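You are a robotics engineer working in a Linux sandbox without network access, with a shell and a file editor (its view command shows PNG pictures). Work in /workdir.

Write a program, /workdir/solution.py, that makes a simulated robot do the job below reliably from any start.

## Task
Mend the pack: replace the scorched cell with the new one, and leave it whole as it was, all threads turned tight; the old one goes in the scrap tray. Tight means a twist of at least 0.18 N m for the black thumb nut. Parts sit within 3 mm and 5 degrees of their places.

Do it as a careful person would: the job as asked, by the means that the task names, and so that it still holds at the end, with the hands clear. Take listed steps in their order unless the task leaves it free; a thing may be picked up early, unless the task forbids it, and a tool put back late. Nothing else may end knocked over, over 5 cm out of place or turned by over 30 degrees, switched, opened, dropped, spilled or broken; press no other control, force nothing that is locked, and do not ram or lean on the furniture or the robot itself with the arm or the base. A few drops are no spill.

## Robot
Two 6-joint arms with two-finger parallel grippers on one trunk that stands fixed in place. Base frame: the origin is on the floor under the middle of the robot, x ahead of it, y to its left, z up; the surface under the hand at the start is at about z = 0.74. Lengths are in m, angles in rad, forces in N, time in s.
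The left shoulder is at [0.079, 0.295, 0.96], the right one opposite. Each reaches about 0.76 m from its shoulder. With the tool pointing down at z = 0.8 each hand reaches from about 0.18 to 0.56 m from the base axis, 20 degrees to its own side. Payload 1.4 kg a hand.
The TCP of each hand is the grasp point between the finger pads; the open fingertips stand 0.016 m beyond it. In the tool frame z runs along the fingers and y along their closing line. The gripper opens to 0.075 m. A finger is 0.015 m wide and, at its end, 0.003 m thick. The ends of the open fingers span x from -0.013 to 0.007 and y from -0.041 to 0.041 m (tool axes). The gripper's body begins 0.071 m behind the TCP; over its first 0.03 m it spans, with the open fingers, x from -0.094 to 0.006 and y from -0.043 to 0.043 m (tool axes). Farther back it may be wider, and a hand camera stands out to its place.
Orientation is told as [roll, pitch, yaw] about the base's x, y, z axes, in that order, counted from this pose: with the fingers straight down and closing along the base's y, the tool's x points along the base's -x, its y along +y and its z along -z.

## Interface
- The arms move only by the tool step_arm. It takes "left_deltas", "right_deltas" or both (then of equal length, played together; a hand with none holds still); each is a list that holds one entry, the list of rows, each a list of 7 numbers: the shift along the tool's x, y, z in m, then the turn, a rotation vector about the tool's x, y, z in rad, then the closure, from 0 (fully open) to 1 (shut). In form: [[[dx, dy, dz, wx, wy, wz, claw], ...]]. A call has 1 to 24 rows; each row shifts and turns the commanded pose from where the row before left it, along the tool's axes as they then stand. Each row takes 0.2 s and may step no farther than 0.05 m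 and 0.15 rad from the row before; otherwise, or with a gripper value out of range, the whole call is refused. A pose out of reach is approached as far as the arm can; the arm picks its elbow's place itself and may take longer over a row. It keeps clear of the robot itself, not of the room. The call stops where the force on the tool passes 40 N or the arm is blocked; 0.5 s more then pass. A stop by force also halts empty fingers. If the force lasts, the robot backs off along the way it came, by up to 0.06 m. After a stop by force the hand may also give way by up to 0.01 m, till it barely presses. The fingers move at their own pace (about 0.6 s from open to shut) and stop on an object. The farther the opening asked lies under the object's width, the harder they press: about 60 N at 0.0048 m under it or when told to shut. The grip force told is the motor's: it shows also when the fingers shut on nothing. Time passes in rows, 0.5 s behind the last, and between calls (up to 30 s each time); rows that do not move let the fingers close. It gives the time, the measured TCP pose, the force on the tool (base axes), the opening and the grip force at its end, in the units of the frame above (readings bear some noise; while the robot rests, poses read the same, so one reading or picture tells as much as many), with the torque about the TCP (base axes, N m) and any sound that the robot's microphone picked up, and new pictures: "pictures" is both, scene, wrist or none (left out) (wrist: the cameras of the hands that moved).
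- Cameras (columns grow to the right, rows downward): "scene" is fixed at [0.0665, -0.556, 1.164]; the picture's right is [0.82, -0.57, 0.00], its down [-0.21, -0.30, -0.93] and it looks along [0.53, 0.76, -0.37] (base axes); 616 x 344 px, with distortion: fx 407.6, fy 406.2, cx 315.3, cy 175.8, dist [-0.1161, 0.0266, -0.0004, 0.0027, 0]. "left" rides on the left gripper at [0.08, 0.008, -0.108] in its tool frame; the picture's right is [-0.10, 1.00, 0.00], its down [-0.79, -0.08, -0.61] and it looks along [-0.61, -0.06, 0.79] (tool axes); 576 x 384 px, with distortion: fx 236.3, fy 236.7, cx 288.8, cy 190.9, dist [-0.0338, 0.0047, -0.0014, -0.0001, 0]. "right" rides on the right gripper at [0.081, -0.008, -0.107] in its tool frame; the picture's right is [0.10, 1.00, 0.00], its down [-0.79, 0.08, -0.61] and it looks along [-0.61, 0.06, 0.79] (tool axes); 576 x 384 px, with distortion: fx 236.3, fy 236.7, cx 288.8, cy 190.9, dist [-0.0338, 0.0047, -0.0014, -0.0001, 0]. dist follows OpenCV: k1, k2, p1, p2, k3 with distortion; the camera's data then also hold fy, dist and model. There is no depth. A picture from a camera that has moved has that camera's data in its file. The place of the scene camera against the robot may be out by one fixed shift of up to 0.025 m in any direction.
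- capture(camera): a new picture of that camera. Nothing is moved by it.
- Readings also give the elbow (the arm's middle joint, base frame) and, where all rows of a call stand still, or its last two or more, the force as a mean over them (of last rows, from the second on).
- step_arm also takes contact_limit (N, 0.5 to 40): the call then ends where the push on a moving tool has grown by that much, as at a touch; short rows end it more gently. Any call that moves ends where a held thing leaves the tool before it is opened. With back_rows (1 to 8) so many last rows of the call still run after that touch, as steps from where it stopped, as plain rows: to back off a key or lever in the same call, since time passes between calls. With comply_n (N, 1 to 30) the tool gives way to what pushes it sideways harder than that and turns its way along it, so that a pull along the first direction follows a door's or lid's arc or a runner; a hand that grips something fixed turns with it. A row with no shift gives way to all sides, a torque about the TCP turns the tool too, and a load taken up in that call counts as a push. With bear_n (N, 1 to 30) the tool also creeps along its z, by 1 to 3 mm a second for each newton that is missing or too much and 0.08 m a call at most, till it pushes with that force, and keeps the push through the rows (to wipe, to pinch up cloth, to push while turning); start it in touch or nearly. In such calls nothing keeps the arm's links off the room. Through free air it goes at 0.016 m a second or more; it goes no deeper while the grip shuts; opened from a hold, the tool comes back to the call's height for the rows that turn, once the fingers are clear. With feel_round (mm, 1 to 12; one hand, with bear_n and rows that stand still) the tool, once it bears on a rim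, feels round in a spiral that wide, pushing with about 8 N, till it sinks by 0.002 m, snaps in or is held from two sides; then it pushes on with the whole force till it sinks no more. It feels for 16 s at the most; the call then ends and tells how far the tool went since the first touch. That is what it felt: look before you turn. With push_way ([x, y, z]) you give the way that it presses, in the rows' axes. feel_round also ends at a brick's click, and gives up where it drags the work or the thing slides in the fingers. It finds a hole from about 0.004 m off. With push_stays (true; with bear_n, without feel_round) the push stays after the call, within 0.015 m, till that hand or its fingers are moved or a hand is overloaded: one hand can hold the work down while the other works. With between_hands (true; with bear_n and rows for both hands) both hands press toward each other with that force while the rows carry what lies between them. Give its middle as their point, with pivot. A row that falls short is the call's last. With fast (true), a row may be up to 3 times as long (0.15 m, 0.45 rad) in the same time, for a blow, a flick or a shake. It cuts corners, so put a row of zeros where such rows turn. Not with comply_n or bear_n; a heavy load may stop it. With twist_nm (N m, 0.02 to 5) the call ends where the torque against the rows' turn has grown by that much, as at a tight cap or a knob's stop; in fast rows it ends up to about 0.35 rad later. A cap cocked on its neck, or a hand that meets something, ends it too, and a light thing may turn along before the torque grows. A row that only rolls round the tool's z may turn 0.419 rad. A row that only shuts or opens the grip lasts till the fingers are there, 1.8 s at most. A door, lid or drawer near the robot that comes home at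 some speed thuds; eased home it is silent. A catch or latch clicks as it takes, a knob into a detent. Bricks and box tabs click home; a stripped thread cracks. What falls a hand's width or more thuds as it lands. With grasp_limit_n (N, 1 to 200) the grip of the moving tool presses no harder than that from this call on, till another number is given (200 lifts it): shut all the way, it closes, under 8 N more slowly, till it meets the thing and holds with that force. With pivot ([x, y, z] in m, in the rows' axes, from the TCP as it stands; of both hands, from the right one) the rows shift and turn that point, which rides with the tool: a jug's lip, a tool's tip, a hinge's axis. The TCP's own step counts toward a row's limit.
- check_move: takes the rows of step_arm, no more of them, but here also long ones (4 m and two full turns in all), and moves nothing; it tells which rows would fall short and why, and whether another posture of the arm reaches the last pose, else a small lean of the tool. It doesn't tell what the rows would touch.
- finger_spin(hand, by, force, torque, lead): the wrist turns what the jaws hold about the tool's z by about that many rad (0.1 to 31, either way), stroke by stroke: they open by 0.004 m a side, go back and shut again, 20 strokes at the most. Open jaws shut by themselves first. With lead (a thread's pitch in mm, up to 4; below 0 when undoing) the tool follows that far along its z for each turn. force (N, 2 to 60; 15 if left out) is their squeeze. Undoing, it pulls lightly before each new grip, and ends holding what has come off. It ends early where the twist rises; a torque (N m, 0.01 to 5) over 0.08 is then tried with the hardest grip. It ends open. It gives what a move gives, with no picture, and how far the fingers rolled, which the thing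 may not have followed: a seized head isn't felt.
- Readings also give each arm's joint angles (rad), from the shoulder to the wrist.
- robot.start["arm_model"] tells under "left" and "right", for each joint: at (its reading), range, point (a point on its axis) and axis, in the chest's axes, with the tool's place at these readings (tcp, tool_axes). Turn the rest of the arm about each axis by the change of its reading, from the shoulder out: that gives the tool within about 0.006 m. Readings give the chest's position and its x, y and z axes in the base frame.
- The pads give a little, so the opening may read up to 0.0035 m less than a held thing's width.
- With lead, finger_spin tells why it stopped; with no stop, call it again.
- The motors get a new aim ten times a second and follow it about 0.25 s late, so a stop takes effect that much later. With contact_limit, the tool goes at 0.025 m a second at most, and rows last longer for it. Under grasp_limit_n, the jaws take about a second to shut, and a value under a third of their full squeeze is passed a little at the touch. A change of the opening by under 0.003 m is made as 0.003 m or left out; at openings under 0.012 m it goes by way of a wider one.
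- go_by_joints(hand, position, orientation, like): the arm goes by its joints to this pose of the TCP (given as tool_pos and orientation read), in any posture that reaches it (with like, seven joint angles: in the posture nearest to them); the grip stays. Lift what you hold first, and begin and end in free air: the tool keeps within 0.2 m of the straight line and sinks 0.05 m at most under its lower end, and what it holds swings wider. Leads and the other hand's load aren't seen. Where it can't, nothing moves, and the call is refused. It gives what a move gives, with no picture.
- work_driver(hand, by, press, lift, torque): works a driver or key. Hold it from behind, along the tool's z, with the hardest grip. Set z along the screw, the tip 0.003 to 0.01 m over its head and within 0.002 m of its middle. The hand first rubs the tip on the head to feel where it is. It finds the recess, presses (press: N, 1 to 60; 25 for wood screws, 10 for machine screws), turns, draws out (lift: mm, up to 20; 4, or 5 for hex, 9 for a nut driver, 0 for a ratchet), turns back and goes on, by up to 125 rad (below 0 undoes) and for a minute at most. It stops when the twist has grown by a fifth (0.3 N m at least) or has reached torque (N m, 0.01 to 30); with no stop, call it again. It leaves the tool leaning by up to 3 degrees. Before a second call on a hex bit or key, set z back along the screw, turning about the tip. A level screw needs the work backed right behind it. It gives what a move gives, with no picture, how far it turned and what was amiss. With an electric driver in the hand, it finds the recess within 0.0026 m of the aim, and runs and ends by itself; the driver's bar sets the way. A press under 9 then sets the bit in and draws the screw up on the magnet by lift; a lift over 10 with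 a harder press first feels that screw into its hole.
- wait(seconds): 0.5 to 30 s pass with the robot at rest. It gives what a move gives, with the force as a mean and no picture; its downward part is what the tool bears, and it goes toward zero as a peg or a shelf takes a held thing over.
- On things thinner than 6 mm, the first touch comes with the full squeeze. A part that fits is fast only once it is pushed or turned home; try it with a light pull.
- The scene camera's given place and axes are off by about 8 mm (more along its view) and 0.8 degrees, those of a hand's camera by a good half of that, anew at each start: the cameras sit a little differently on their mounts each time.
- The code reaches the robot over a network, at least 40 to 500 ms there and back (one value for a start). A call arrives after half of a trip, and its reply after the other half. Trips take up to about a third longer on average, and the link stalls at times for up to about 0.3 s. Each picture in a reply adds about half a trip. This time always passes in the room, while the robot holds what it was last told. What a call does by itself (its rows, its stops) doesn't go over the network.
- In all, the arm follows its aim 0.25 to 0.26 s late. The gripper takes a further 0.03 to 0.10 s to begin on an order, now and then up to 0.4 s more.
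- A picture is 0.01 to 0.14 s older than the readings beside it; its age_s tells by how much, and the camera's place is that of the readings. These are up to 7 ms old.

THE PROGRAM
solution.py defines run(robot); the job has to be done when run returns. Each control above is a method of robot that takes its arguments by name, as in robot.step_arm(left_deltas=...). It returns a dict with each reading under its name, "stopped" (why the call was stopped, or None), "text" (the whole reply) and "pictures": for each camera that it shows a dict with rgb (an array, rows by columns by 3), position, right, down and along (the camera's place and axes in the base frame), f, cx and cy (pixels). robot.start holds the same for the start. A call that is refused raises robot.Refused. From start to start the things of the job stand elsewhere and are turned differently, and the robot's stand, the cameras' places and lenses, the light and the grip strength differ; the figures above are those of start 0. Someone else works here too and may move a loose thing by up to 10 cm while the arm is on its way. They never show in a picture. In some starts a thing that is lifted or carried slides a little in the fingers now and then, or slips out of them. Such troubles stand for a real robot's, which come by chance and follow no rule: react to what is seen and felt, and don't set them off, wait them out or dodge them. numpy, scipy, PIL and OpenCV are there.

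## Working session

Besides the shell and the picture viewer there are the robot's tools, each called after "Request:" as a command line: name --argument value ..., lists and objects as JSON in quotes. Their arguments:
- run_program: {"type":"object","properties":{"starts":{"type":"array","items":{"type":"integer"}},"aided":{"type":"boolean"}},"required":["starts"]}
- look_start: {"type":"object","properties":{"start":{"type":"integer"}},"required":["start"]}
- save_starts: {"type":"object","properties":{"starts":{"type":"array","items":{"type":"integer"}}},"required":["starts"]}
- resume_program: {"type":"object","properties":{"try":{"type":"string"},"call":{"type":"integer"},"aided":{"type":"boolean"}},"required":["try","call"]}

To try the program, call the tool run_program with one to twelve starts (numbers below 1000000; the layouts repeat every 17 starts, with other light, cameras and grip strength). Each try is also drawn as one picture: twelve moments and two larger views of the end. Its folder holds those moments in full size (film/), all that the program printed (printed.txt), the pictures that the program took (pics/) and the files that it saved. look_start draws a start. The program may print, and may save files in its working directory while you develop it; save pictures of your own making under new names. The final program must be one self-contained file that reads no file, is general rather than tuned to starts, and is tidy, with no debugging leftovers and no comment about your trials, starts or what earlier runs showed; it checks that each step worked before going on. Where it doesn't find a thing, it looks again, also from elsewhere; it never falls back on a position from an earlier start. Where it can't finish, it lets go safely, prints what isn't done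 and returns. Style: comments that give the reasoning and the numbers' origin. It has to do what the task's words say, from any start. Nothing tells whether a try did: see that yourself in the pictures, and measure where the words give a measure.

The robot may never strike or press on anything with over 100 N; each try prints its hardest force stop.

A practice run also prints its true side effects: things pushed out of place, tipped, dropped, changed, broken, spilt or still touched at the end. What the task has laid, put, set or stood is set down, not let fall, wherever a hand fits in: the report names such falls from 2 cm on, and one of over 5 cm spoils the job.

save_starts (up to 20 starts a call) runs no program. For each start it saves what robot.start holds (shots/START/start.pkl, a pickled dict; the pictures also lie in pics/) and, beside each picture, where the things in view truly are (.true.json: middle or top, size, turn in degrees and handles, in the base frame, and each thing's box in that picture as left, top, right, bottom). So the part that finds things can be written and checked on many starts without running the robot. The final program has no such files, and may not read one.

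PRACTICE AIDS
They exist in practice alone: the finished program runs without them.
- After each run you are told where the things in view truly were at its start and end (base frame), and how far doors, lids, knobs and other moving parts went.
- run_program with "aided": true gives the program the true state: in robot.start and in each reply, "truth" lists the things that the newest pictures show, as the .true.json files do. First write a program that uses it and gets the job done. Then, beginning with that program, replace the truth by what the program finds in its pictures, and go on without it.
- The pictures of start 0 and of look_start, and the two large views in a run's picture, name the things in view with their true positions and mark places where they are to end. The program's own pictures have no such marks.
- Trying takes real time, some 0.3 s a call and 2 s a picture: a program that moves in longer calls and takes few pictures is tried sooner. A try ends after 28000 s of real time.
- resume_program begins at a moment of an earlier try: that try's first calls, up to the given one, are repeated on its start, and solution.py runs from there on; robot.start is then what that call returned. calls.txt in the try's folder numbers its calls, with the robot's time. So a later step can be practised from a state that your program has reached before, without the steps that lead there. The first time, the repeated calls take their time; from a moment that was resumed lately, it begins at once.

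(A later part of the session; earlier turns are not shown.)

View /workdir/v/a.png

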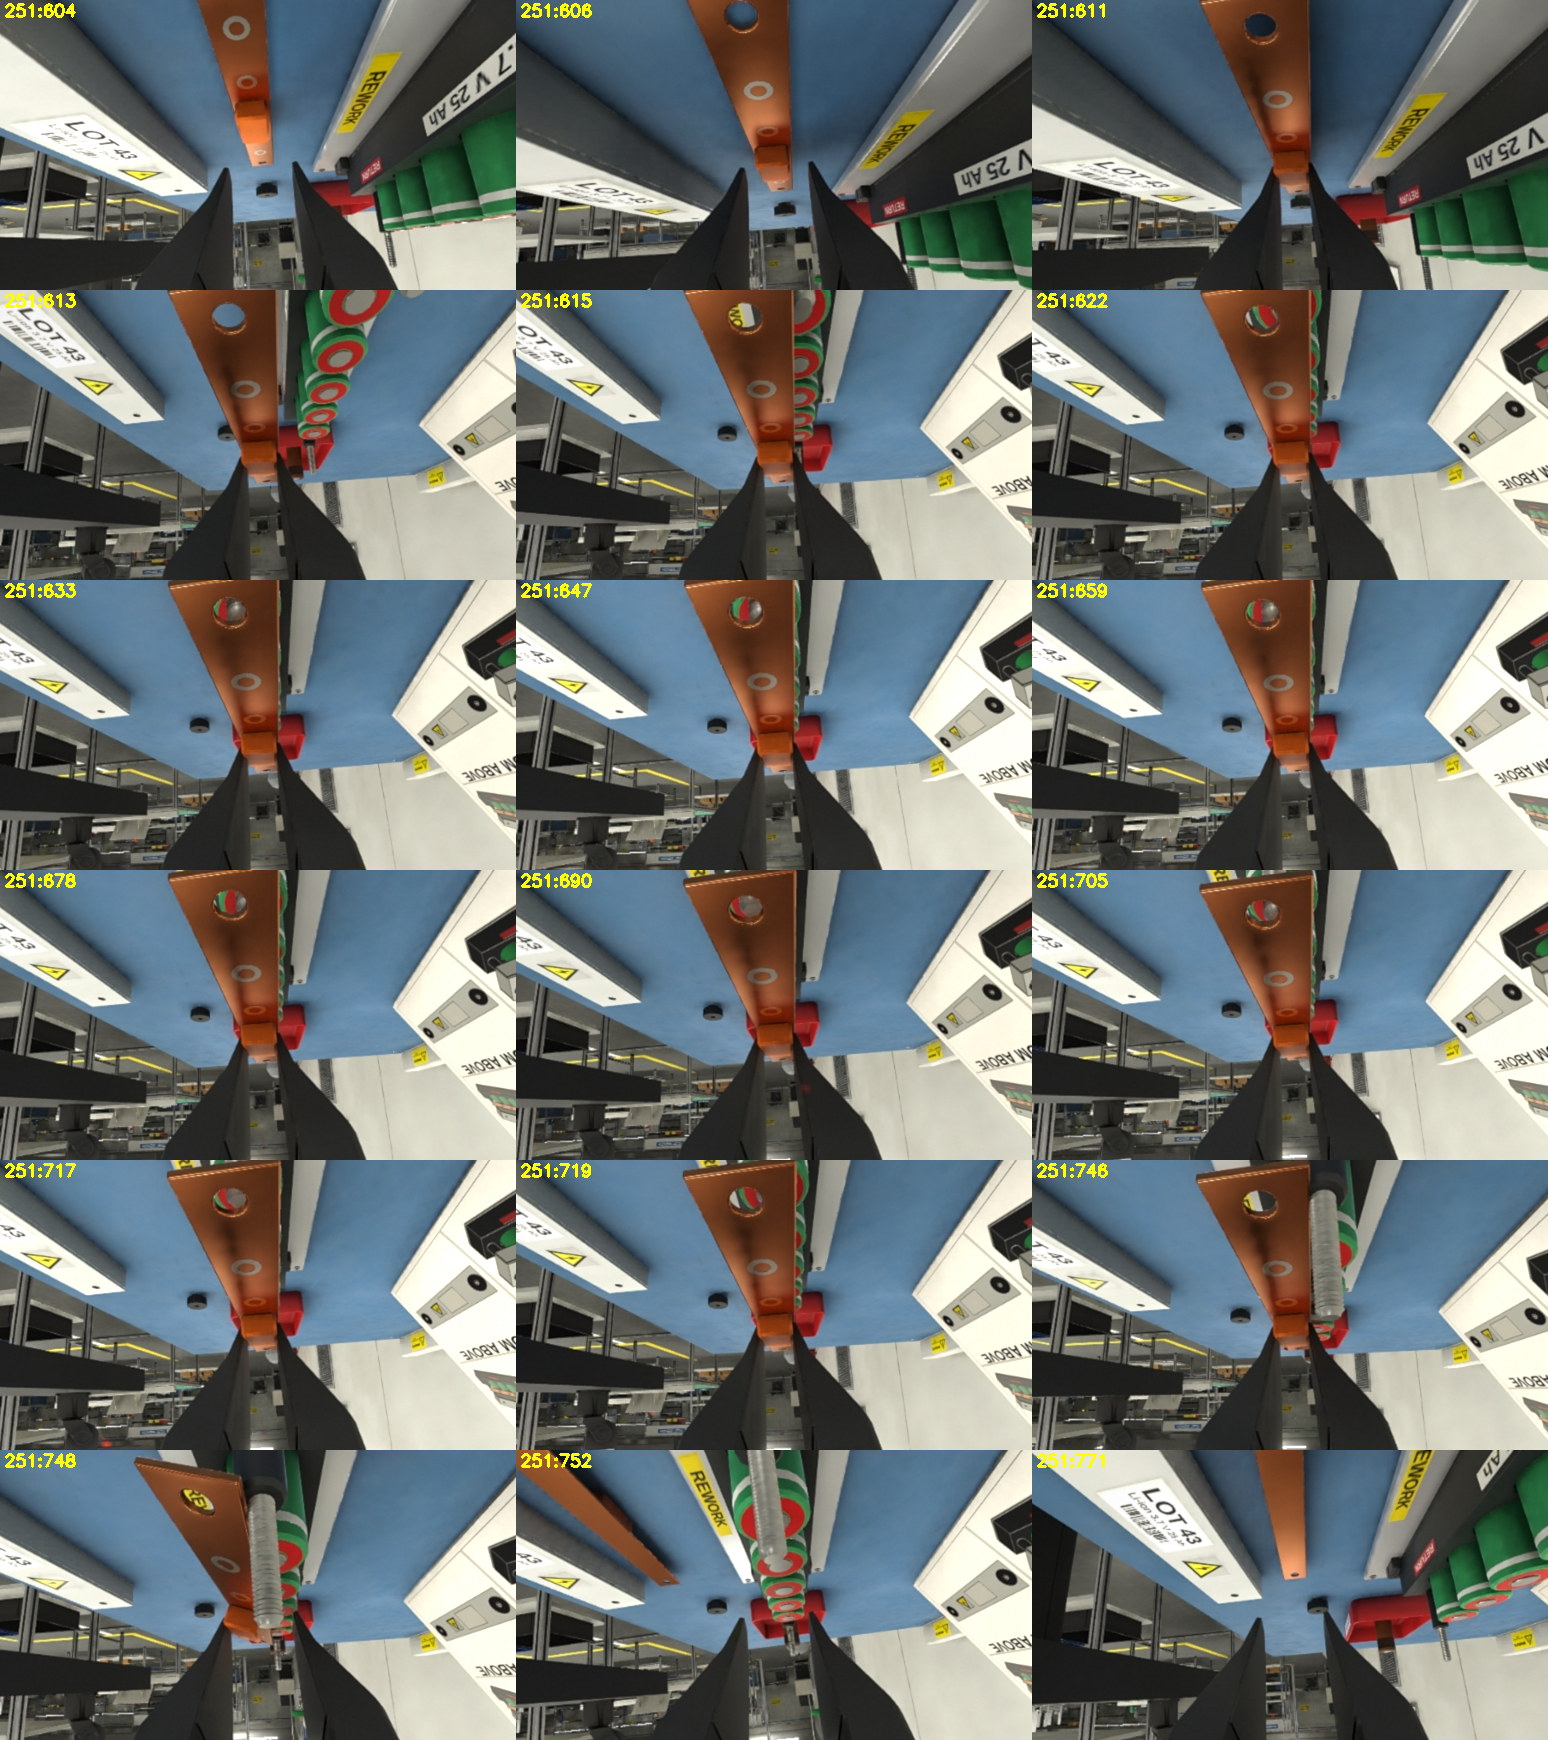

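```bash
cd /workdir && cat src/d_arm.py
```

```text
# ---------------------------------------------------------------- the arms

JOINTS = [0, 1, 3, 4, 5, 6]  # the third of the seven readings is a dummy
ELBOW = 2
# What lies between the motors' readings and the tool's true pose, with its standard deviations: each joint's
# zero, its sag per N m, a shift of the tool, a shift of the bench frame, and each joint's play.
ZERO, SAG, TOOL, FRAME, PLAY = (slice(k, k + 6) for k in range(0, 30, 6))
ERROR_SIZE = np.r_[np.array([1, 2, 2.5, 3.5, 2.5, 4]) * DEG, np.array([0, 0.15, 0.3, 0.7, 0.6, 0]) * DEG,
                   [1.5 * MM] * 3, [0.4 * DEG] * 3, np.array([50, 50, 5]) * MM, np.array([0.7, 0.7, 8]) * DEG,
                   np.array([0.12, 0.06, 0.06, 0.1, 0.15, 0.15]) * DEG]
STAND = (0.175, 0.87)  # its front and top in the base frame, as check_move tells them
WINDUP = np.r_[[6 * MM] * 3, [4 * DEG] * 3]  # the most that corrections may add up to: about 8 N on a blocked hand


class Arm:
    """One arm. Its goals are true poses in the bench frame; a Kalman filter, fed by the hand camera's
    pictures of the pack, learns how they differ from what the motors read."""

    def __init__(self, robot, name):
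        self.robot, self.name, self.side = robot, name, 1 if name == "left" else -1
        model = robot.start["arm_model"][name]
        chest = np.array(robot.start["chest position"])
        self.rest = np.array(model["at"])[JOINTS]
        # A sagging joint meets its stop when it reads 0.1 rad less, and the other joints then throw the hand aside.
        self.low, self.high = np.array(model["range"])[JOINTS].T + [[0.1], [-0.1]]
        self.low[ELBOW] = 0.4  # it is straight at 0.24, and nearly stretched the arm follows its aim badly
        self.points, self.axes = np.array(model["point"])[JOINTS] + chest, unit(np.array(model["axis"])[JOINTS])
        self.rest_pose = pose(model["tcp"] + chest, Rotation.from_matrix(np.transpose(model["tool_axes"])).as_rotvec())
        # The bench frame in the base frame. Until the pack is found, it stands for the bench's top ahead of the robot.
        self.bench = pose((0.55, 0, 0.74))
        self.error, self.doubt = np.zeros(30), np.diag(ERROR_SIZE ** 2)
        self.joints, self.held = self.rest, None
        self.take(robot.start)
        self.aim, self.wound = self.read, np.zeros(6)  # the commanded pose, and the corrections made to it
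        self.claw = 1 - min(self.width / OPEN, 1)
        self.mount = inv(self.read) @ Picture(robot.start["pictures"][name]).read
        # Swung out to its own side, the arm leaves the whole bench to the other.
        self.home = self.solve(inv(self.bench) @ tool_pose((0.2, self.side * 0.46, 1.0), self.side * 45 * DEG, 0))[0]

    def chain(self, joints):
        """The tool's pose in the base frame, with a point on each joint's axis and that axis."""
        steps = pose(self.points) @ pose(rotvec=self.axes * (joints - self.rest)[..., None]) @ pose(-self.points)
        frame, points, axes = np.eye(4), [], []
        for k in range(6):
            frame = frame @ steps[..., k, :, :]
            points.append(apply(frame, self.points[k]))
            axes.append(frame[..., :3, :3] @ self.axes[k])
        return frame @ self.rest_pose, np.stack(points, axis=-2), np.stack(axes, axis=-2)

    @staticmethod
    def jacobian(tool, points, axes):
        """How the tool moves, in its own axes, with each joint."""
        return adjoint(inv(tool)) @ np.swapaxes(np.concatenate([np.cross(points, axes), axes], axis=-1), -1, -2)

    def true_pose(self, joints):
        """The tool's pose in the bench frame at these readings, its Jacobian, and the load on each joint."""
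        _, points, axes = self.chain(joints)
        # Rough masses of upper arm, forearm, wrist and hand, with the last joint that carries each:
        # only the shape of the load matters, as the filter learns its size.
        masses = ((1, [1, 2], 1), (1, [2, 3], 2), (0.6, [4], 3), (0.8, [5], 5))
        load = sum(mass * (np.arange(6) <= last)
                   * (np.cross(points[..., at, :].mean(-2, keepdims=True) - points, -9.8 * Z) * axes).sum(-1)
                   for mass, at, last in masses)
        error = self.error
        tool, points, axes = self.chain(joints + error[ZERO] + error[SAG] * load + error[PLAY])
        tool = tool @ exp(error[TOOL])
        return exp(error[FRAME]) @ inv(self.bench) @ tool, self.jacobian(tool, points, axes), load

    def solve(self, goals, start=(0.3, 0.6, 1.4, 0.9, 1.57, 0), spare=0.0):
        """The readings that bring the tool nearest to each goal, and the room (rad) left to the joints' stops.

        The room is -1 where the goal is out of reach. Begun from the middle of its range, the wrist's roll
        finds the right way round.
        """
        shape, goals = goals.shape[:-2], goals.reshape(-1, 4, 4)
        joints = np.array(np.broadcast_to(start, (len(goals), 6)), float)
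        low, high = self.low + spare, self.high - spare
        scale = np.array([1, 1, 1, 0.2, 0.2, 0.2])  # a radian counts like the hand's length
        misses, busy = np.zeros(len(goals)), np.arange(len(goals))
        for _ in range(30):
            if not len(busy):
                break
            now = joints[busy]
            tool, slopes, _ = self.true_pose(now)
            miss, slopes = scale * log(inv(tool) @ goals[busy]), scale[:, None] * slopes
            pull = np.einsum("nij,ni->nj", slopes, miss)
            free = ~((now <= low) & (pull < 0) | (now >= high) & (pull > 0))
            slopes = slopes * free[:, None]
            # The damping keeps it from swinging about a far goal.
            damping = (2e-5 + 0.15 * norm(miss, axis=1))[:, None, None] * np.eye(6)
            step = np.linalg.solve(np.swapaxes(slopes, 1, 2) @ slopes + damping, (pull * free)[..., None])[..., 0]
            size = np.abs(step).max(1)
            joints[busy] = np.clip(now + step / np.maximum(size / 0.5, 1)[:, None], low, high)
            misses[busy], busy = norm(miss, axis=1), busy[size > 3e-4]
        room = np.minimum(joints - self.low, self.high - joints)
        room[:, ELBOW] /= 2  # the elbow moves twice as far as the others for a change of reach
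        # The robot keeps the hand off its own stand. That counts like a joint's stop, on a lever of 0.2 m.
        clear = (apply(self.chain(joints)[0], HAND_CORNERS)[..., ::2] - STAND).max(-1).min(-1)
        room = np.minimum(room.min(1), clear / 0.2)
        return joints.reshape(shape + (6,)), np.where(misses < 0.5 * MM, room, -1).reshape(shape)

    def take(self, reply):
        """Takes in a reply's readings."""
        self.reply = reply
        rotvec = Rotation.from_euler("xyz", reply[self.name + "_orientation"]).as_rotvec()
        self.read = pose(reply[self.name + "_tool_pos"], rotvec) @ DOWN
        self.width = reply[self.name + "_grip_width"]
        self.push, self.twist = reply[self.name + "_force"][2], reply[self.name + "_torque"][2]
        # The joints are told coarsely, the pose finely: one Newton step makes them agree.
        joints = np.array(reply[self.name + "_joint angles"])[JOINTS]
        tool, points, axes = self.chain(joints)
        slopes = self.jacobian(tool, points, axes)
        joints = joints + np.linalg.solve(slopes.T @ slopes + 1e-6 * np.eye(6), slopes.T @ log(inv(tool) @ self.read))
        # A joint's play is forgotten as it moves.
        kept = np.ones(30)
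        kept[PLAY] = np.exp(-np.abs(joints - self.joints) / 0.03 - 0.05)
        self.error = self.error * kept
        self.doubt = self.doubt * np.outer(kept, kept) + np.diag(ERROR_SIZE ** 2 * (1 - kept ** 2))
        self.joints = joints

    @property
    def tool(self):
        return self.true_pose(self.joints)[0]

    def view(self):
        """The bench frame as the camera is expected to see it, its covariance, and how it moves with each error."""
        tool, per_joint, load = self.true_pose(self.joints)
        slopes = np.hstack([per_joint, per_joint * load, np.eye(6), adjoint(inv(tool)), per_joint])
        slopes = -adjoint(inv(self.mount)) @ slopes
        return inv(tool @ self.mount), slopes @ self.doubt @ slopes.T + spread(0.15, 0.03), slopes

    def learn(self, shift, after):
        """Kalman update from a picture that moved the view by `shift` and narrowed its covariance to `after`."""
        _, before, slopes = self.view()
        gain = self.doubt @ slopes.T @ inv(before)
        self.error = self.error + gain @ shift
        self.doubt = self.doubt - gain @ (before - after) @ gain.T

    def tie(self, seen):
        """Starts the filter anew from one view of the bench frame, good to about 2 mm and a degree."""
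        self.error = np.zeros(30)
        place = self.tool @ self.mount @ seen
        self.bench = self.bench @ pose(place[:3, 3] * [1, 1, 0], log(place)[3:] * Z)
        weight = inv(adjoint(seen) @ spread(2, 1) @ adjoint(seen).T)
        for _ in range(3):  # the step is too large for one linear update
            self.doubt = np.diag(ERROR_SIZE ** 2)
            view, before, _ = self.view()
            after = inv(inv(before) + weight)
            self.learn(after @ weight @ log(seen @ inv(view)), after)

    def hand(self, fingers=FINGER_MASKS):
        """The hand's own parts as bodies that ride with the camera."""
        frame = inv(self.mount)
        jaws = [Body(fingers[side], frame @ pose(side * self.width / 2 * Y), True, None) for side in (-1, 1)]
        return jaws + [Body(PALM, frame, True, None)]

    def find_fingers(self):
        """Learns how the camera sits on its mount, from the open fingers' outline against the mat."""
        bodies = [Body(body.solids, self.mount @ body.pose, False, 0) for body in self.hand(FINGERS)]
        backdrop = Body(MAT, turn(np.pi, X, Z / 2), True, None)
        fit = Fit(self.picture(), inv(self.mount), bodies + [backdrop], [spread((3, 3, 6), 0.3)])
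        if fit.quality(0) > 0.6:
            self.mount = inv(fit.view)
        return fit.quality(0) > 0.6

    def rows_by_joints(self, path, pace=0.035):
        """Rows along a path of readings, at this pace in m a row and just under the 0.15 rad allowed.

        The joints trail their aims unequally, which throws the hand off its path. So shoulder and elbow
        keep the pace too, as if on levers of 0.25 m. Near full stretch a quick elbow makes the hand dip or rear
        by centimetres, unknown to the readings; it stays true up to 0.7 degrees a row at a bend of 30, and 2.2 at 45.
        """
        aims = np.vstack([self.aim[None], self.chain(path)[0]])
        steps = log(inv(aims[:-1]) @ aims[1:])
        swings = 0.25 * np.abs(np.diff(path, axis=0, prepend=path[:1])[:, :ELBOW + 1]).max(1)
        cost = np.maximum(np.maximum(norm(steps[:, :3], axis=1), swings) / pace, norm(steps[:, 3:], axis=1) / 0.146)
        stretches = np.abs(np.diff(np.r_[self.joints[ELBOW], path[:, ELBOW]].clip(self.low[ELBOW]) ** -2))
        cost = np.r_[0, np.cumsum(np.maximum(cost, stretches / 0.16) + 1e-9)]
        count = int(np.ceil(cost[-1]))
        at = np.interp(np.linspace(0, cost[-1], count + 1), cost, np.arange(len(aims)))
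        leg = np.minimum(at.astype(int), len(steps) - 1)
        aims = aims[leg] @ exp(steps[leg] * (at - leg)[:, None])
        self.aim = aims[-1]
        return [row + [self.claw] for row in log(inv(aims[:-1]) @ aims[1:]).tolist()]

    def rows(self, goals, pace=0.015):
        """Rows through true poses in the bench frame."""
        path, room = self.solve(goals.reshape(-1, 4, 4))
        if room.min() < 0:
            raise Mishap(f"a pose is out of the {self.name} arm's reach")
        return self.rows_by_joints(path, pace)

    def pause(self, count=1, opening=None):
        """Rows that stand still, with the jaws set to this opening from now on."""
        if opening is not None:
            self.claw = float(np.clip(1 - opening / OPEN, 0, 1))
        return [[0.0] * 6 + [self.claw] for _ in range(count)]

    def play(self, rows, **options):
        """Plays rows. Returns whether they were stopped by a twist that was asked for; any other stop is a mishap."""
        stopped = None
        while rows and not stopped:
            try:
                self.take(self.robot.step_arm(**{self.name + "_deltas": [rows[:24]]}, **options))
            except self.robot.Refused as refusal:
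                self.aim = self.read
                raise Mishap(f"a move was refused: {refusal}") from None
            if "out of reach" in self.reply["text"]:
                self.aim = self.read
                raise Mishap(f"the {self.name} arm fell short")
            rows, stopped = rows[24:], self.reply["stopped"]
        if stopped:
            self.aim = self.read
        if self.held and self.width < self.held.shape.width / 2:
            part, self.held = self.held, None
            part.pose, part.holder, part.missing = self.tool @ part.pose, None, True
            raise Mishap(f"the {part.name} slipped out of the fingers")
        if stopped and "twist_nm" not in options:
            raise Mishap(f"the {self.name} arm was stopped: {stopped}")
        return bool(stopped)

    def move(self, goal, pace=0.015):
        self.play(self.rows(goal, pace))

    def correct(self, goal, share):
        """Has the next rows make up for a share of what the tool falls short of its goal by.

        Friction leaves it up to 3 mm short, and the robot's own commanded pose drifts from `aim`.
        """
        step = np.clip(self.wound + share * log(inv(self.tool) @ goal), -WINDUP, WINDUP) - self.wound
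        self.wound, self.aim = self.wound + step, self.aim @ exp(-step)

    def sideways(self, goal, point):
        """The goal, raised or lowered so that this point of the tool is at its present height."""
        return up(apply(self.tool, point)[2] - apply(goal, point)[2]) @ goal

    def settle(self, goal, points, within, level=False):
        """Brings these points of the tool close to their goals; with `level`, only sideways."""
        for _ in range(4):
            wanted = self.sideways(goal, np.mean(points, axis=0)) if level else goal
            if norm(apply(wanted, points) - apply(self.tool, points), axis=1).max() < within:
                return
            self.correct(wanted, 0.7)
            self.move(goal)

    def picture(self):
        """A picture with its readings, after a row at rest: a picture is up to 0.14 s older than they are."""
        self.play(self.pause(), pictures="wrist")
        return Picture(self.reply["pictures"][self.name])
```

```bash
cd /workdir && sed -n 1,290p src/c_edges.py
```

```text
# ---------------------------------------------------------------- laying shapes on a picture's edges

def is_mat(rgb, share=0.5):
    """Whether a colour has this share of the mat's blueness: shadow and sheen do, black that mirrors it doesn't."""
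    return (rgb[..., 2:] > rgb[..., :2] * (BLUE[2] / np.array(BLUE[:2])) ** share).all(-1) & (rgb[..., 2] > 50)


def tone(rgb):
    """Colour as brightness and two hues, scaled so that shading and grain make about one unit."""
    r, g, b = np.moveaxis(np.log(np.maximum(rgb, 0) + 25.0), -1, 0)
    return np.stack([(r + g + b) / 3 / 0.25, (r - g) / 0.17, ((r + g) / 2 - b) / 0.17], axis=-1)


def heed(due):
    """Weights for a tone's three parts: the stronger its hue, the less counts its brightness, which sheen changes."""
    return np.where([True, False, False], 1 / (1 + norm(due[..., 1:], axis=-1, keepdims=True) / 3), 1)


def alike(seen, due):
    """How alike two tones are, from 0 to 1."""
    return np.exp(-((heed(due) * (seen - due)) ** 2).sum(-1) / 8)


class Picture:
    """A picture with its lens. Spots on it are told in the pixels of an ideal lens, from its middle."""

    def __init__(self, data):
        self.data = data
        self.f = data["f"]
        axes = np.array([data["right"], data["down"], data["along"]]).T
        self.read = pose(data["position"], Rotation.from_matrix(axes).as_rotvec())
        rgb = data["rgb"].astype(np.float32)
        # The bench's mat serves as the grey card: it takes out the camera's gain and colour cast.
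        mat = is_mat(rgb, 0.3)
        gain = np.array(BLUE) / np.median(rgb[mat], axis=0) if mat.sum() > 500 else np.ones(3)
        self.rgb = rgb * gain.astype(np.float32)

    def project(self, points):
        return self.f * points[..., :2] / np.maximum(points[..., 2:], 1e-3)

    def rays(self, spots):
        return np.concatenate([spots / self.f, np.ones(spots.shape[:-1] + (1,))], axis=-1)

    def pixels(self, spots):
        k1, k2, p1, p2, k3 = self.data.get("dist", np.zeros(5))
        x, y = spots[..., 0] / self.f, spots[..., 1] / self.f
        r2 = np.minimum(x * x + y * y, 2.5)  # the lens's polynomial folds back outside the picture
        radial = 1 + r2 * (k1 + r2 * (k2 + r2 * k3))
        u = self.f * (x * radial + 2 * p1 * x * y + p2 * (r2 + 2 * x * x)) + self.data["cx"]
        v = self.data.get("fy", self.f) * (y * radial + p1 * (r2 + 2 * y * y) + 2 * p2 * x * y)
        return np.stack([u, v + self.data["cy"]], axis=-1).astype(np.float32)

    def shows(self, spots, margin=3):
        at = self.pixels(spots)
        return ((at > margin) & (at < np.array(self.rgb.shape[1::-1]) - 1 - margin)).all(axis=-1)

    def colours(self, spots):
        """Colours at a two-dimensional array of spots."""
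        return cv2.remap(self.rgb, self.pixels(spots), None, cv2.INTER_LINEAR, borderMode=cv2.BORDER_REPLICATE)


# A body's pose is told in the bench frame, or in the camera's if it rides with the hand. Its number is None
# where it only hides things, 0 for a landmark, and counts from 1 for the bodies whose own pose is sought.
Body = namedtuple("Body", "solids pose rides number")


def in_camera(bodies, view):
    """Each solid with its pose in the camera's frame and its body's number; view: the bench in that frame."""
    return [(solid, body.pose if body.rides else view @ body.pose, body.number)
            for body in bodies for solid in body.solids]


def first_hits(scene, rays):
    """For rays from the camera: the first solid that each meets (-1: none), its colour, and the depth there."""
    depth, which = np.full(len(rays), np.inf), np.full(len(rays), -1)
    for index, (solid, frame, _) in enumerate(scene):
        corners = apply(frame, solid.corners)
        if corners[:, 2].max() < 0:
            continue
        near = np.arange(len(rays))
        if corners[:, 2].min() > 1e-3:
            flat = corners[:, :2] / corners[:, 2:]
            (left, top), (right, bottom) = flat.min(0), flat.max(0)
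            x, y = rays[:, 0], rays[:, 1]
            near = np.flatnonzero((x >= left) & (x <= right) & (y >= top) & (y <= bottom))
        enter = solid.entry(inv(frame)[:3, 3], rays[near] @ frame[:3, :3])
        hit = (enter > 0) & (enter < depth[near])
        depth[near[hit]], which[near[hit]] = enter[hit], index
    return which, np.array([solid.colour for solid, _, _ in scene] + [UNKNOWN], float)[which], depth


class Outline:
    """Points on the visible outlines of the numbered bodies, each with the colours due on its two sides."""

    GAMMA = 1.9  # undoing the pictures' gamma keeps a blurred edge from creeping toward its dark side

    def __init__(self, picture, scene, spacing, only=None):
        found = [np.zeros((0, 7))]
        for index, (solid, frame, number) in enumerate(scene):
            if number is None or not solid.traced or only not in (None, number):
                continue
            facing = solid.planes @ inv(frame)[:, 3] > 0
            ends = apply(frame, solid.edges[facing[solid.sides[:, 0]] != facing[solid.sides[:, 1]]])
            # A long edge may pass by the camera, so it is cut into pieces.
            cuts = np.linspace(ends[:, 0], ends[:, 1], 9 if len(ends) < 20 else 2, axis=1)
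            ends = np.stack([cuts[:, :-1], cuts[:, 1:]], axis=2).reshape(-1, 2, 3)
            ends = ends[(ends[:, :, 2] > 0.015).all(1)]
            flat = picture.project(ends)
            way = flat[:, 1] - flat[:, 0]
            outward = np.cross(ends[:, 0], ends[:, 1]) @ apply(frame, solid.corners.mean(0))
            normal = unit(way[:, ::-1] * [1, -1]) * np.sign(outward)[:, None]
            run = np.r_[0, np.cumsum(np.clip(norm(way, axis=1), 1e-9, 1000))]
            steps = np.arange(spacing / 2, run[-1], spacing)
            edge = np.searchsorted(run, steps) - 1
            share = ((steps - run[edge]) / np.diff(run)[edge])[:, None]
            points = ends[edge, 0] * (1 - share) + ends[edge, 1] * share
            found.append(np.c_[points, normal[edge], np.tile([index, number], (len(edge), 1))])
        found = np.vstack(found)
        found = found[picture.shows(picture.project(found[:, :3]))]
        spots, normals = picture.project(found[:, :3]), found[:, 3:5]
        # A point counts where two clearly different colours meet, each wider than the pictures' blur.
        probes = spots[:, None] + np.array([-1.6, -0.2, 0.2, 1.6])[:, None] * normals[:, None]
        which, colour, _ = first_hits(scene, picture.rays(probes.reshape(-1, 2)))
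        which, colour = which.reshape(-1, 4), colour.reshape(-1, 4, 3)
        inside, outside = tone(colour[:, 1]), tone(colour[:, 2])
        keep = ((which[:, 1] == found[:, 5]) & (colour >= 0).all((1, 2))
                & (colour[:, 0] == colour[:, 1]).all(1) & (colour[:, 2] == colour[:, 3]).all(1)
                & (norm(np.minimum(heed(inside), heed(outside)) * (inside - outside), axis=1) > 1.6))
        self.picture = picture
        self.points, self.spots, self.normals = found[keep, :3], spots[keep], normals[keep]
        self.numbers, own, other = found[keep, 6].astype(int), colour[keep, 1], colour[keep, 2]
        # Hue is blurred more than brightness: two pixels from an edge, a fifth of it comes from the other side.
        bleed = 0.2 * (other - own - (other - own).mean(1, keepdims=True))
        self.inside, self.outside = tone(own + bleed), tone(other - bleed)
        # A body as bright as the mat is told from it by hue alone, or its shadow would pass for its edge.
        contrast, shade = (outside - inside)[keep], unit(np.array(BLUE) ** self.GAMMA)
        self.by_hue = (other == BLUE).all(1) & (np.abs(contrast[:, 0]) < 0.45 * norm(contrast[:, 1:], axis=1))
        self.step = other ** self.GAMMA - own ** self.GAMMA
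        self.step -= np.outer(self.step @ shade * self.by_hue, shade)

    def slopes(self):
        """Pixels that each point moves outward for a small motion told in the camera's frame."""
        depth = self.points[:, 2:]
        push = np.c_[self.normals, -(self.normals * self.points[:, :2] / depth).sum(1)] * self.picture.f / depth
        return np.c_[push, np.cross(self.points, push)]

    def search(self, reach):
        """Places across the outline, half a pixel apart; how much each looks like the edge that is due
        (0 to 1); and how steeply the colour changes there."""
        wide = np.arange(-reach - 2, reach + 2.25, 0.5)
        spots = self.spots[:, None] + wide[:, None] * self.normals[:, None]
        along = (self.normals[:, ::-1] * [1, -1])[:, None]
        rgb = sum(self.picture.colours(spots + side * along) for side in (-1, 0, 1)) / 3
        seen, inside, outside = tone(rgb), self.inside[:, None], self.outside[:, None]
        before, after = seen[:, :-8], seen[:, 8:]
        weights = np.minimum(heed(inside), heed(outside))
        due = weights * (outside - inside)
        rise = np.clip((weights * (after - before) * due).sum(2) / (due * due).sum(2), 0, 1)
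        # What lies behind a body is less sure than its own colour.
        score = rise * alike(before, inside) * (0.4 + 0.6 * alike(after, outside))
        level = (np.maximum(rgb, 0) ** self.GAMMA * unit(self.step)[:, None]).sum(2)
        gradient = gaussian_filter1d(level, 1.2, axis=1, order=1)[:, 4:-4]
        return wide[4:-4], score * self.picture.shows(spots[:, 4:-4], 1), gradient

    def matches(self, reach):
        """Each point's offset to its edge, from the steepest place near the best score, and that score."""
        offsets, score, gradient = self.search(reach)
        rows = np.arange(len(score))
        best = (score * np.exp(-0.5 * (offsets / reach) ** 2)).argmax(1)
        near = np.abs(np.arange(len(offsets)) - best[:, None]) <= 3
        peak = np.clip(np.where(near, gradient, -np.inf).argmax(1), 1, len(offsets) - 2)
        a, b, c = (gradient[rows, peak + k] for k in (-1, 0, 1))
        sharp = (b >= a) & (b >= c) & (b > 0)
        shift = 0.25 * (a - c) / np.minimum(a - 2 * b + c, -1e-9)
        return offsets[peak] + shift * sharp, score[rows, best] * sharp

    def sweep(self, slopes, doubt):
        """The correction, among ever closer draws from its covariance, that lays the most points on edges."""
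        dice = np.random.default_rng(0)
        root = np.linalg.cholesky(doubt)
        moves = slopes @ root
        reach = float(np.clip(np.ceil(3 * np.percentile(norm(moves, axis=1), 80)), 4, 60))
        sharp = self.search(reach)[1]
        rows, mean, shape = np.arange(len(moves)), np.zeros(6), np.eye(6)
        for blur in np.geomspace(max(reach / 8, 1), 0.7, 7 if reach > 8 else 3):
            score = gaussian_filter1d(maximum_filter(sharp, (1, int(2 * blur) | 1)), 2 * blur, axis=1)
            score = np.pad(score, ((0, 0), (1, 1)))
            draws = mean + dice.standard_normal((1500, 6)) @ shape.T
            at = np.clip(np.rint((draws @ moves.T + reach) * 2).astype(int) + 1, 0, score.shape[1] - 1)
            merit = score[rows, at].mean(1) - 0.002 * (draws ** 2).sum(1)
            best = draws[np.argsort(merit)[-60:]]
            mean, shape = best.mean(0), np.linalg.cholesky(1.5 * np.cov(best.T) + 1e-6 * np.eye(6))
        return root @ mean


class Fit:
    """Lays bodies on one picture, by moving the view and the sought bodies within their doubts.

    doubts: the covariance of the view (in the camera's axes), then that of each sought body (in its own).
    By the bodies' numbers, `due` counts the outline points in view and `found` those that lie on an edge.
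    `support` is that share for the motion that they tell least: low for a long body that has moved lengthwise.
    """

    def __init__(self, picture, view, bodies, doubts):
        self.picture, self.view, self.bodies = picture, view, bodies
        prior = block_diag(*doubts) + 1e-12 * np.eye(6 * len(doubts))
        self.shift, self.doubt = np.zeros(len(prior)), prior
        self.due, self.found, self.support = np.zeros((3, len(doubts)))
        for number in range(len(doubts)):
            # The camera first, then body by body: draws are dense enough in six unknowns at a time.
            outline, slopes = self.trace(4.0, number or None)
            if len(slopes) >= 8:
                own, step = slice(6 * number, 6 * number + 6), np.zeros(len(prior))
                step[own] = outline.sweep(slopes[:, own], prior[own, own])
                self.advance(step)
        stiffness = inv(prior)
        for reach in (4, 3, 2, 2):
            outline, slopes = self.trace(2.5)
            if len(slopes) < 8:
                return
            offsets, score = outline.matches(reach)
            # Neighbouring points err together, so each counts as good to a pixel only, and the shapes to 0.2 mm.
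            grain = np.hypot(1, 0.2 * MM * picture.f / outline.points[:, 2])
            offsets, slopes, step = offsets / grain, slopes / grain[:, None], np.zeros(len(prior))
            for _ in range(5):
                weight = np.clip(3 * score - 0.3, 0, 1) / (1 + ((offsets - slopes @ step) / (0.35 * reach)) ** 2) ** 2
                self.doubt = inv((slopes.T * weight) @ slopes + stiffness)
                step = self.doubt @ ((slopes.T * weight) @ offsets - stiffness @ self.shift)
            self.advance(step)
        on_edge = (score > 0.2) & (np.abs(offsets - slopes @ step) < 1 + 0.6 * outline.by_hue)
        self.due = np.bincount(outline.numbers, minlength=len(doubts))
        self.found = np.bincount(outline.numbers, on_edge, len(doubts))
        for number in range(1, len(doubts)):
            own = slice(6 * number, 6 * number + 6)
            told, due = ((slopes[:, own].T * counts) @ slopes[:, own] + stiffness[own, own] for counts in (on_edge, 1))
            self.support[number] = np.linalg.eigvals(np.linalg.solve(due, told)).real.min()

    def trace(self, spacing, only=None):
        """The outline as it stands, and the pixels that its points move with each unknown."""
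        outline = Outline(self.picture, in_camera(self.bodies, self.view), spacing, only)
        moves = outline.slopes()
        slopes = np.zeros((len(moves), len(self.shift)))
        for body in self.bodies:
            own = outline.numbers == body.number
            slopes[own, :6] = 0 if body.rides else moves[own]
            if body.number:
                frame = body.pose if body.rides else self.view @ body.pose
                slopes[own, 6 * body.number:6 * body.number + 6] = moves[own] @ adjoint(frame)
        return outline, slopes

    def advance(self, step):
        self.shift = self.shift + step
        moves = exp(step.reshape(-1, 6))
        self.view = moves[0] @ self.view
        self.bodies = [body._replace(pose=body.pose @ moves[body.number]) if body.number else body
                       for body in self.bodies]

    def pose(self, number):
        return next(body.pose for body in self.bodies if body.number == number)

    def quality(self, number):
        """The share of a body's outline that was found; a glimpse of under 20 points counts for less."""
        return self.found[number] / max(self.due[number], 20)

    def is_sound(self):
        """Whether the bodies on the bench bear the view out, or are too little in sight to speak against it."""
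        numbers = list({body.number for body in self.bodies if body.number is not None and not body.rides})
        return self.found[numbers].sum() > 0.4 * self.due[numbers].sum() or self.due[numbers].sum() < 20

    def shows(self, number, in_jaws=False):
        """Whether a body is where it was laid. Shadows and sheen can cost it half of its outline.

        Between the open jaws little shows of its ends, but there it hasn't been moved lengthwise either.
        """
        return self.quality(number) > 0.4 and (in_jaws or self.support[number] > 0.15)


# ---------------------------------------------------------------- searching a picture by colour

class Sight:
    """A picture beside what the known bodies should make of it, on a grid of 3 pixels."""

    STEP, MIDDLE = 3, np.array([105, 70])

    def __init__(self, picture, view, bodies):
        self.picture, self.view, self.matched = picture, view, {}
        spots = np.stack(np.meshgrid(*(self.STEP * np.arange(-half, half + 1.0) for half in self.MIDDLE)), axis=-1)
        rgb = sum(picture.colours(spots + shift) for shift in circle(1, 4)) / 4
        self.tones, self.mat = tone(rgb), is_mat(rgb)
        self.hand, scene = [body for body in bodies if body.rides], in_camera(bodies, view)
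```

```bash
cd /workdir && cat trace.py; cat see.py; cat lg.sh
```

```text
# ======================================================= DEV ONLY
import pickle as _pk, time as _tm, traceback as _tb, sys as _sys, os as _os
_T = dict(job=None, depth=0, n=0, calls=0, out=None, tape=None, snaps=None, clock=0.0)
np.set_printoptions(precision=1, suppress=True, linewidth=200)
_SH = {k: v for k, v in globals().items() if isinstance(v, Shape)}

def _note(*a):
    if _T['out'] is None:
        _T['out'] = open('note.txt', 'w')
    print(f"{_T['clock']:6.1f} c{_T['calls']:<4d}" + ' ' * _T['depth'], *a, file=_T['out'], flush=True)

def _p(m):
    if m is None: return 'None'
    l = log(m)
    return f"[{l[0]/MM:.1f} {l[1]/MM:.1f} {l[2]/MM:.1f} | {l[3]/DEG:.1f} {l[4]/DEG:.1f} {l[5]/DEG:.1f}]"

def _hand(m):
    g = apply(m, GRIP) / MM
    return f"<{g[0]:.1f} {g[1]:.1f} {g[2]:.1f} yaw {np.arctan2(-m[0,1], m[1,1])/DEG:.0f} tilt {np.arctan2(-m[2,0], -m[2,2])/DEG:.0f} roll {np.arcsin(m[2,1])/DEG:.0f}>"

def _s(v):
    if isinstance(v, Thing): return v.name
    if isinstance(v, Arm): return v.name
    if isinstance(v, Goals): return f"Goals({len(v.places)})"
    if isinstance(v, Strokes): return f"Strokes({v.arm.name} tilt {v.tilt/DEG:.0f} {v.low/DEG:.0f}..{v.high/DEG:.0f})"
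    if isinstance(v, np.ndarray):
        if v.shape == (4, 4): return _hand(v) if v[2, 2] < -0.3 and abs(v[2, 1]) < 0.5 else _p(v)
        return f"array{v.shape}"
    if isinstance(v, (float, np.floating)): return f"{v:.4f}"
    if isinstance(v, tuple): return '(' + ', '.join(map(_s, v)) + ')'
    if callable(v): return getattr(v, '__name__', 'fn')
    return str(v)[:60]

def _wrap(cls, name):
    inner = getattr(cls, name)
    def outer(self, *a, **k):
        _note(f"{name}({', '.join(map(_s, a))})")
        _T['depth'] += 1
        t = _tm.process_time()
        try:
            r = inner(self, *a, **k)
        except Exception as e:
            _T['depth'] -= 1
            _note(f"!! {name}: {type(e).__name__} {e}")
            raise
        _T['depth'] -= 1
        t = _tm.process_time() - t
        if r is not None or t > 2: _note(f"-> {_s(r)}" + (f"  cpu {t:.1f}" if t > 2 else ''))
        return r
    setattr(cls, name, outer)

def _pack(d):
    return {**d, 'rgb': cv2.imencode('.png', d['rgb'], [cv2.IMWRITE_PNG_COMPRESSION, 1])[1]}

def _state(job):
    arms = [{k: (job.things.index(v) if k == 'held' and v else v) for k, v in vars(a).items() if k not in ('robot', 'reply', 'picture')} for a in job.arms]
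    things = [{**vars(t), 'shape': next(k for k, v in _SH.items() if v is t.shape), 'holder': t.holder and t.holder.name} for t in job.things]
    return dict(arms=arms, things=things, arm=job.arm.name, bare=np.packbits(job.bare))

class _Rec:
    def __init__(self, robot):
        self.robot, self.start, self.Refused = robot, robot.start, robot.Refused
        _T['tape'] = open('tape.pkl', 'wb'); _T['snaps'] = open('snaps.pkl', 'wb')
        _pk.dump(robot.start, _T['tape'])
    def __getattr__(self, name):
        def call(**k):
            r = getattr(self.robot, name)(**k)
            _T['calls'] += 1; _T['clock'] = r['clock']
            _pk.dump((name, k, {**r, 'pictures': {c: _pack(d) for c, d in r.get('pictures', {}).items()}}), _T['tape']); _T['tape'].flush()
            if r['stopped']: _note('STOP', r['stopped'])
            extra = [l for l in r['text'].split('\n') if 'sound' in l.lower() or 'heard' in l.lower() or 'short' in l.lower()]
            if extra: _note('TEXT', extra)
            return r
        return call

_picture = Arm.picture
def _snap(self):
    p = _picture(self)
    f, chain = _sys._getframe(1), []
    loc = f.f_locals
    args = dict(thing=loc['thing'] and _T['job'].things.index(loc['thing']), shift=loc['shift'], angle=loc['angle']) if f.f_code.co_name == 'look' else {}
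    while f and len(chain) < 8:
        if f.f_code.co_name not in ('outer', '<genexpr>'): chain.append(f.f_code.co_name)
        f = f.f_back
    _T['n'] += 1
    if _T['snaps']:
        _pk.dump(dict(n=_T['n'], call=_T['calls'], chain=chain, args=args, state=_state(_T['job']), picture=_pack(p.data), truth=self.reply.get('truth')), _T['snaps']); _T['snaps'].flush()
    return p
Arm.picture = _snap

_fit = Fit.__init__
def _fitted(self, *a):
    _fit(self, *a)
    if not _T.get('quiet'):
        _note('  fit', ' '.join(f"{int(f)}/{int(d)}" for f, d in zip(self.found, self.due)), 'view', self.shift[:3] / MM, self.shift[3:6] / DEG)
Fit.__init__ = _fitted

_look = Bench.look
def _looked(self, thing=None, *a):
    r = _look(self, thing, *a)
    arm = self.arm
    s = f"look#{_T['n']} {arm.name} {_hand(arm.tool)}"
    if thing: s += f" {thing.name} {r} {_p(thing.pose)}"
    if arm.held: s += f" HELD {_p(arm.tool @ arm.held.pose)} slid {_p(inv(arm.held.taken) @ arm.held.pose)}"
    _note(s)
    return r
Bench.look = _looked

_spot = Bench.spot
def _spotted(self, thing, *a):
    t = _tm.process_time()
    _T['quiet'] = True
    r = _spot(self, thing, *a)
    _T['quiet'] = False
    _note(f"spot {thing.name} {r:.2f} {'' if thing.missing else _p(thing.pose)} cpu {_tm.process_time() - t:.1f}")
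    return r
Bench.spot = _spotted

_play = Arm.play
def _played(self, rows, **k):
    try:
        return _play(self, rows, **k)
    finally:
        if 'pictures' not in k:
            _note(f"   . {self.name[0]} {len(rows)} {_hand(self.tool)} lag {(self.read - self.aim)[:3, 3] / MM} w {self.width / MM:.1f} F {np.array(self.reply[self.name + '_force'])} Tz {self.reply[self.name + '_torque'][2]}")
Arm.play = _played

for _c, _names in ((Arm, 'find_fingers'), (Bench, 'find find_pack survey use'), (Handler, 'fetch choose_grasp detours best_goal pick lower let_go set_down shed insert'),
                   (Job, 'plan_strokes nut_height unscrew lift_off start_nut screw_on is_tight find_scorched scrap put_back recover persist retire')):
    for _n in _names.split():
        if hasattr(_c, _n): _wrap(_c, _n)

_init = Job.__init__
def _made(self, robot):
    _T['job'] = self
    _init(self, robot)
Job.__init__ = _made

_run = run
def run(robot):
    try:
        _run(_Rec(robot))
    except BaseException:
        _note(_tb.format_exc())
        print(_tb.format_exc()[-600:])
    _note('cpu total', _tm.process_time())
"""see.py RUN n n n ... [k=2] : the looks of a run with their outlines"""
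from snap import *
from snap import _p,_T,_hand
run=glob.glob(f'runs/{sys.argv[1]}*')[0]; S=snaps(run); ims=[]
opt=dict(k=2,w=760,h=560,cols=3,raw=0,x=288,y=170); ns=[]
for a in sys.argv[2:]:
    if '=' in a: opt[a.split('=')[0]]=int(a.split('=')[1])
    else: ns.append(int(a))
fits=[]; f0=Bench.fit
def keep(self,*a,**k):
    fits.append(f0(self,*a,**k)); return fits[-1]
Bench.fit=keep
for n in ns:
    s=S[n-1]; del fits[:]
    if s['chain'][0]=='look': job,pic,r=relook(run,s)
    else: job,pic=restore(run,s); job.look(); r=None
    f=fits[0]; k=opt['k']
    print(n,s['chain'][:3],r,[' '.join(f'{a:.0f}/{b}' for a,b in zip(f.found,f.due)) for f in fits])
    im=draw(pic,f.view,f.bodies if not opt['raw'] else [],k)
    ims.append(label(cv2.getRectSubPix(im,(opt['w'],opt['h']),(opt['x']*k,opt['y']*k)),n))
save('a',ims,min(opt['cols'],len(ims)))
#!/bin/sh
# lg.sh RUN FROM_REGEX [N] [grep -v regex]
awk -v p="$2" '$0~p{f=1} f' runs/$1*/note.txt | grep -v "${4:-spot }" | sed 's/  */ /g; s/\[ /[/g' | cut -c1-190 | head -${3:-100}
```

Request:
save_starts --starts '[251]'

```text
shots/251: start.pkl, pics/000_scene.true.json, pics/000_right.true.json, pics/000_left.true.json
```

```bash
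cd /workdir && cat snap.py; cat runs/041_start251/pics/615_left.json; ls runs; for r in runs/*; do if [ -f $r/note.txt ]; then awk -v r=$r '/ insert\(/{split($0,a,"insert\\("); split(a[2],b,","); name=b[1]; n=0; on=1} on&&/lower\(/&&/array\(7,\)\)/{n++} on&&/(let_go|!! insert|nut_height)/{printf "%s:%d ", substr(name,1,9), n; on=0} END{print r}' $r/note.txt; fi; done | tail -45
```

```text
"""Loads the snapshots of a run, for trying the vision offline."""
import pickle, json, sys, os, time, glob, types, numpy as np
exec(compile(open('/workdir/final.py').read() + open('/workdir/trace.py').read(), '/workdir/solution.py', 'exec'))
_T['out'] = open(os.devnull, 'w')
def loadall(path):
    with open(path, 'rb') as f:
        while True:
            try: yield pickle.load(f)
            except EOFError: return
def snaps(run): return list(loadall(f'{run}/snaps.pkl'))
_jobs = {}
def restore(run, s):
    if run not in _jobs:
        start = next(loadall(f'{run}/tape.pkl'))
        _jobs[run] = Job(types.SimpleNamespace(start=start))
        _jobs[run].all = list(_jobs[run].things)
    job, st = _jobs[run], s['state']
    _T['job'] = job
    job.things = [t for t in job.all if len(st['things']) == len(job.all) or t is not job.cells[1]]
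    byname = {a.name: a for a in job.arms}
    for t, d in zip(job.things, st['things']):
        vars(t).update(d); t.shape = _SH[d['shape']]; t.holder = byname.get(d['holder'])
    for a, d in zip(job.arms, st['arms']):
        vars(a).update({k: (v.copy() if isinstance(v, np.ndarray) else v) for k, v in d.items()}); a.held = None if d['held'] is None else job.things[d['held']]
    job.arm = byname[st['arm']]
    job.bare = np.unpackbits(st['bare'])[:job.bare.size].reshape(job.bare.shape).astype(bool)
    if 'picture' in s:
        pic = Picture({**s['picture'], 'rgb': cv2.imdecode(s['picture']['rgb'], 1)})
        job.arm.picture = lambda: pic
        return job, pic
    return job, None
def relook(run, s):
    job, pic = restore(run, s); a = s['args']
    r = job.look(None if a['thing'] is None else job.things[a['thing']], a['shift'], a['angle'])
    return job, pic, r
def draw(pic, view, bodies, k=2, colour=(255, 0, 255), im=None):
    if im is None: im = cv2.resize(pic.data['rgb'], None, fx=k, fy=k, interpolation=cv2.INTER_CUBIC)
    o = Outline(pic, in_camera([b._replace(number=0) if b.number is None and b.solids is not MAT and b.solids is not PALM else b for b in bodies], view), 2.5)
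    if len(o.spots):
        off, sc = o.matches(2)
        for (u, v), ok in zip(pic.pixels(o.spots), (sc > 0.2) & (abs(off) < 1)):
            cv2.circle(im, (int(round((u + .5) * k - .5)), int(round((v + .5) * k - .5))), 1 if k > 1 else 0, (0, 255, 0) if ok else colour, -1)
    return im
def save(name, ims, cols=2):
    ims = list(ims); ims += [np.zeros_like(ims[0])] * (-len(ims) % cols)
    cv2.imwrite(f'/workdir/v/{name}.png', np.vstack([np.hstack(ims[i:i + cols]) for i in range(0, len(ims), cols)])[..., ::-1])
def label(im, text):
    cv2.putText(im, str(text), (4, 14), 0, 0.5, (255, 255, 0), 1); return im
{"position": [0.5554, 0.2365, 0.9064], "right": [0.9953, -0.0775, -0.0579], "down": [0.0342, -0.2782, 0.9599], "along": [-0.0906, -0.9573, -0.2743], "f": 236.3, "cx": 288.8, "cy": 190.9, "fy": 236.7, "dist": [-0.0338, 0.0047, -0.0014, -0.0001, 0], "model": "radial", "age_s": 0.047}003_start1
004_start0
004_start1
004_start11
004_start4
005_start1
006_start1
007_start1
008_start1
009_start1
009_start3
010_start1
011_start1
012_start1
013_start1
014_start1
015_start1
016_start1
016_start14
017_start1
017_start14
018_start1
018_start7
019_start116
019_start17
019_start2
019_start24
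019_start33
019_start38
019_start45
019_start56
019_start76
019_start95
020_start18
021_start18
022_start19
022_start21
022_start35
023_start22
023_start24
023_start25
023_start27
023_start31
023_start33
024_start24
025_start25
026_start25
027_start32
027_start34
027_start39
027_start41
028_start204
028_start205
028_start208
028_start209
028_start210
028_start211
028_start215
028_start220
029_start206
029_start207
029_start212
029_start213
029_start214
029_start216
029_start217
029_start218
029_start219
029_start226
029_start228
029_start245
030_start217
031_start217
032_start217
033_start217
034_start217
035_start217
036_start217
036_start221
036_start222
036_start223
036_start224
036_start227
036_start229
036_start243
036_start254
036_start262
037_start225
037_start230
037_start231
037_start232
037_start233
037_start234
037_start235
037_start236
037_start237
037_start238
038_start230
039_start231
040_start231
041_start239
041_start240
041_start241
041_start242
041_start244
041_start246
041_start247
041_start248
041_start249
041_start251
runs/022_start19
new cell:1 contact s:1 cover:1 right nut:1 left nut:1 left nut:8 left nut:8 left nut:8 left nut:8 left nut:8 left nut:8 left nut:8 runs/022_start21
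new cell:0 new cell:1 contact s:1 cover:1 right nut:1 left nut:1 runs/022_start35
runs/023_start22
runs/023_start24
new cell:1 contact s:1 cover:1 right nut:2 left nut:1 left nut:1 runs/023_start25
new cell:1 contact s:1 cover:1 right nut:2 left nut:2 runs/023_start27
new cell:3 contact s:0 contact s:1 cover:1 right nut:2 runs/023_start31
new cell:1 contact s:1 cover:1 right nut:2 left nut:1 runs/023_start33
new cell:1 contact s:1 cover:1 right nut:2 left nut:1 runs/027_start32
new cell:2 contact s:1 cover:1 right nut:1 left nut:1 runs/027_start34
new cell:1 contact s:1 cover:1 right nut:1 left nut:1 runs/027_start39
new cell:1 contact s:1 cover:1 right nut:2 left nut:1 runs/027_start41
new cell:1 contact s:1 cover:0 cover:0 cover:1 right nut:2 left nut:1 runs/028_start204
new cell:1 contact s:1 cover:1 right nut:1 left nut:1 runs/028_start205
new cell:1 contact s:1 cover:1 right nut:2 left nut:1 runs/028_start208
new cell:1 contact s:1 cover:1 right nut:1 left nut:1 runs/028_start209
new cell:1 contact s:1 cover:1 right nut:1 left nut:1 runs/028_start210
runs/028_start211
new cell:1 contact s:1 cover:1 right nut:1 left nut:1 runs/028_start215
new cell:1 contact s:1 cover:1 right nut:2 left nut:1 runs/028_start220
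new cell:1 contact s:1 cover:1 right nut:2 left nut:2 runs/029_start206
new cell:1 contact s:1 cover:1 right nut:6 left nut:1 runs/029_start207
new cell:1 contact s:1 cover:1 right nut:1 left nut:1 runs/029_start212
new cell:1 contact s:1 cover:1 right nut:2 left nut:1 runs/029_start213
new cell:1 contact s:1 cover:1 right nut:8 left nut:2 runs/029_start214
new cell:1 contact s:1 cover:1 right nut:1 left nut:1 runs/029_start216
new cell:0 new cell:5 contact s:5 cover:2 right nut:2 left nut:2 runs/029_start217
new cell:1 contact s:1 cover:1 right nut:1 left nut:1 runs/029_start218
new cell:1 contact s:1 cover:1 right nut:1 left nut:1 runs/029_start219
new cell:1 contact s:1 cover:1 right nut:1 left nut:2 runs/029_start226
new cell:1 contact s:1 cover:1 right nut:1 left nut:1 runs/029_start228
runs/029_start245
new cell:1 contact s:3 cover:1 right nut:2 left nut:2 runs/036_start217
new cell:1 contact s:1 cover:1 right nut:1 left nut:1 runs/036_start221
new cell:1 contact s:1 cover:1 right nut:2 left nut:1 runs/036_start222
new cell:1 contact s:1 cover:1 right nut:1 left nut:2 runs/036_start223
new cell:1 contact s:1 cover:1 right nut:1 left nut:2 runs/036_start224
new cell:1 contact s:1 cover:1 right nut:2 left nut:1 runs/036_start227
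new cell:1 contact s:1 cover:1 right nut:6 left nut:2 runs/036_start229
new cell:0 new cell:1 contact s:1 cover:1 right nut:2 left nut:1 runs/036_start243
new cell:1 contact s:1 cover:1 right nut:6 left nut:1 runs/036_start254
new cell:1 contact s:1 cover:1 right nut:1 left nut:1 runs/036_start262
runs/039_start231
contact s:1 contact s:1 contact s:1 contact s:1 cover:1 right nut:2 runs/040_start231
```

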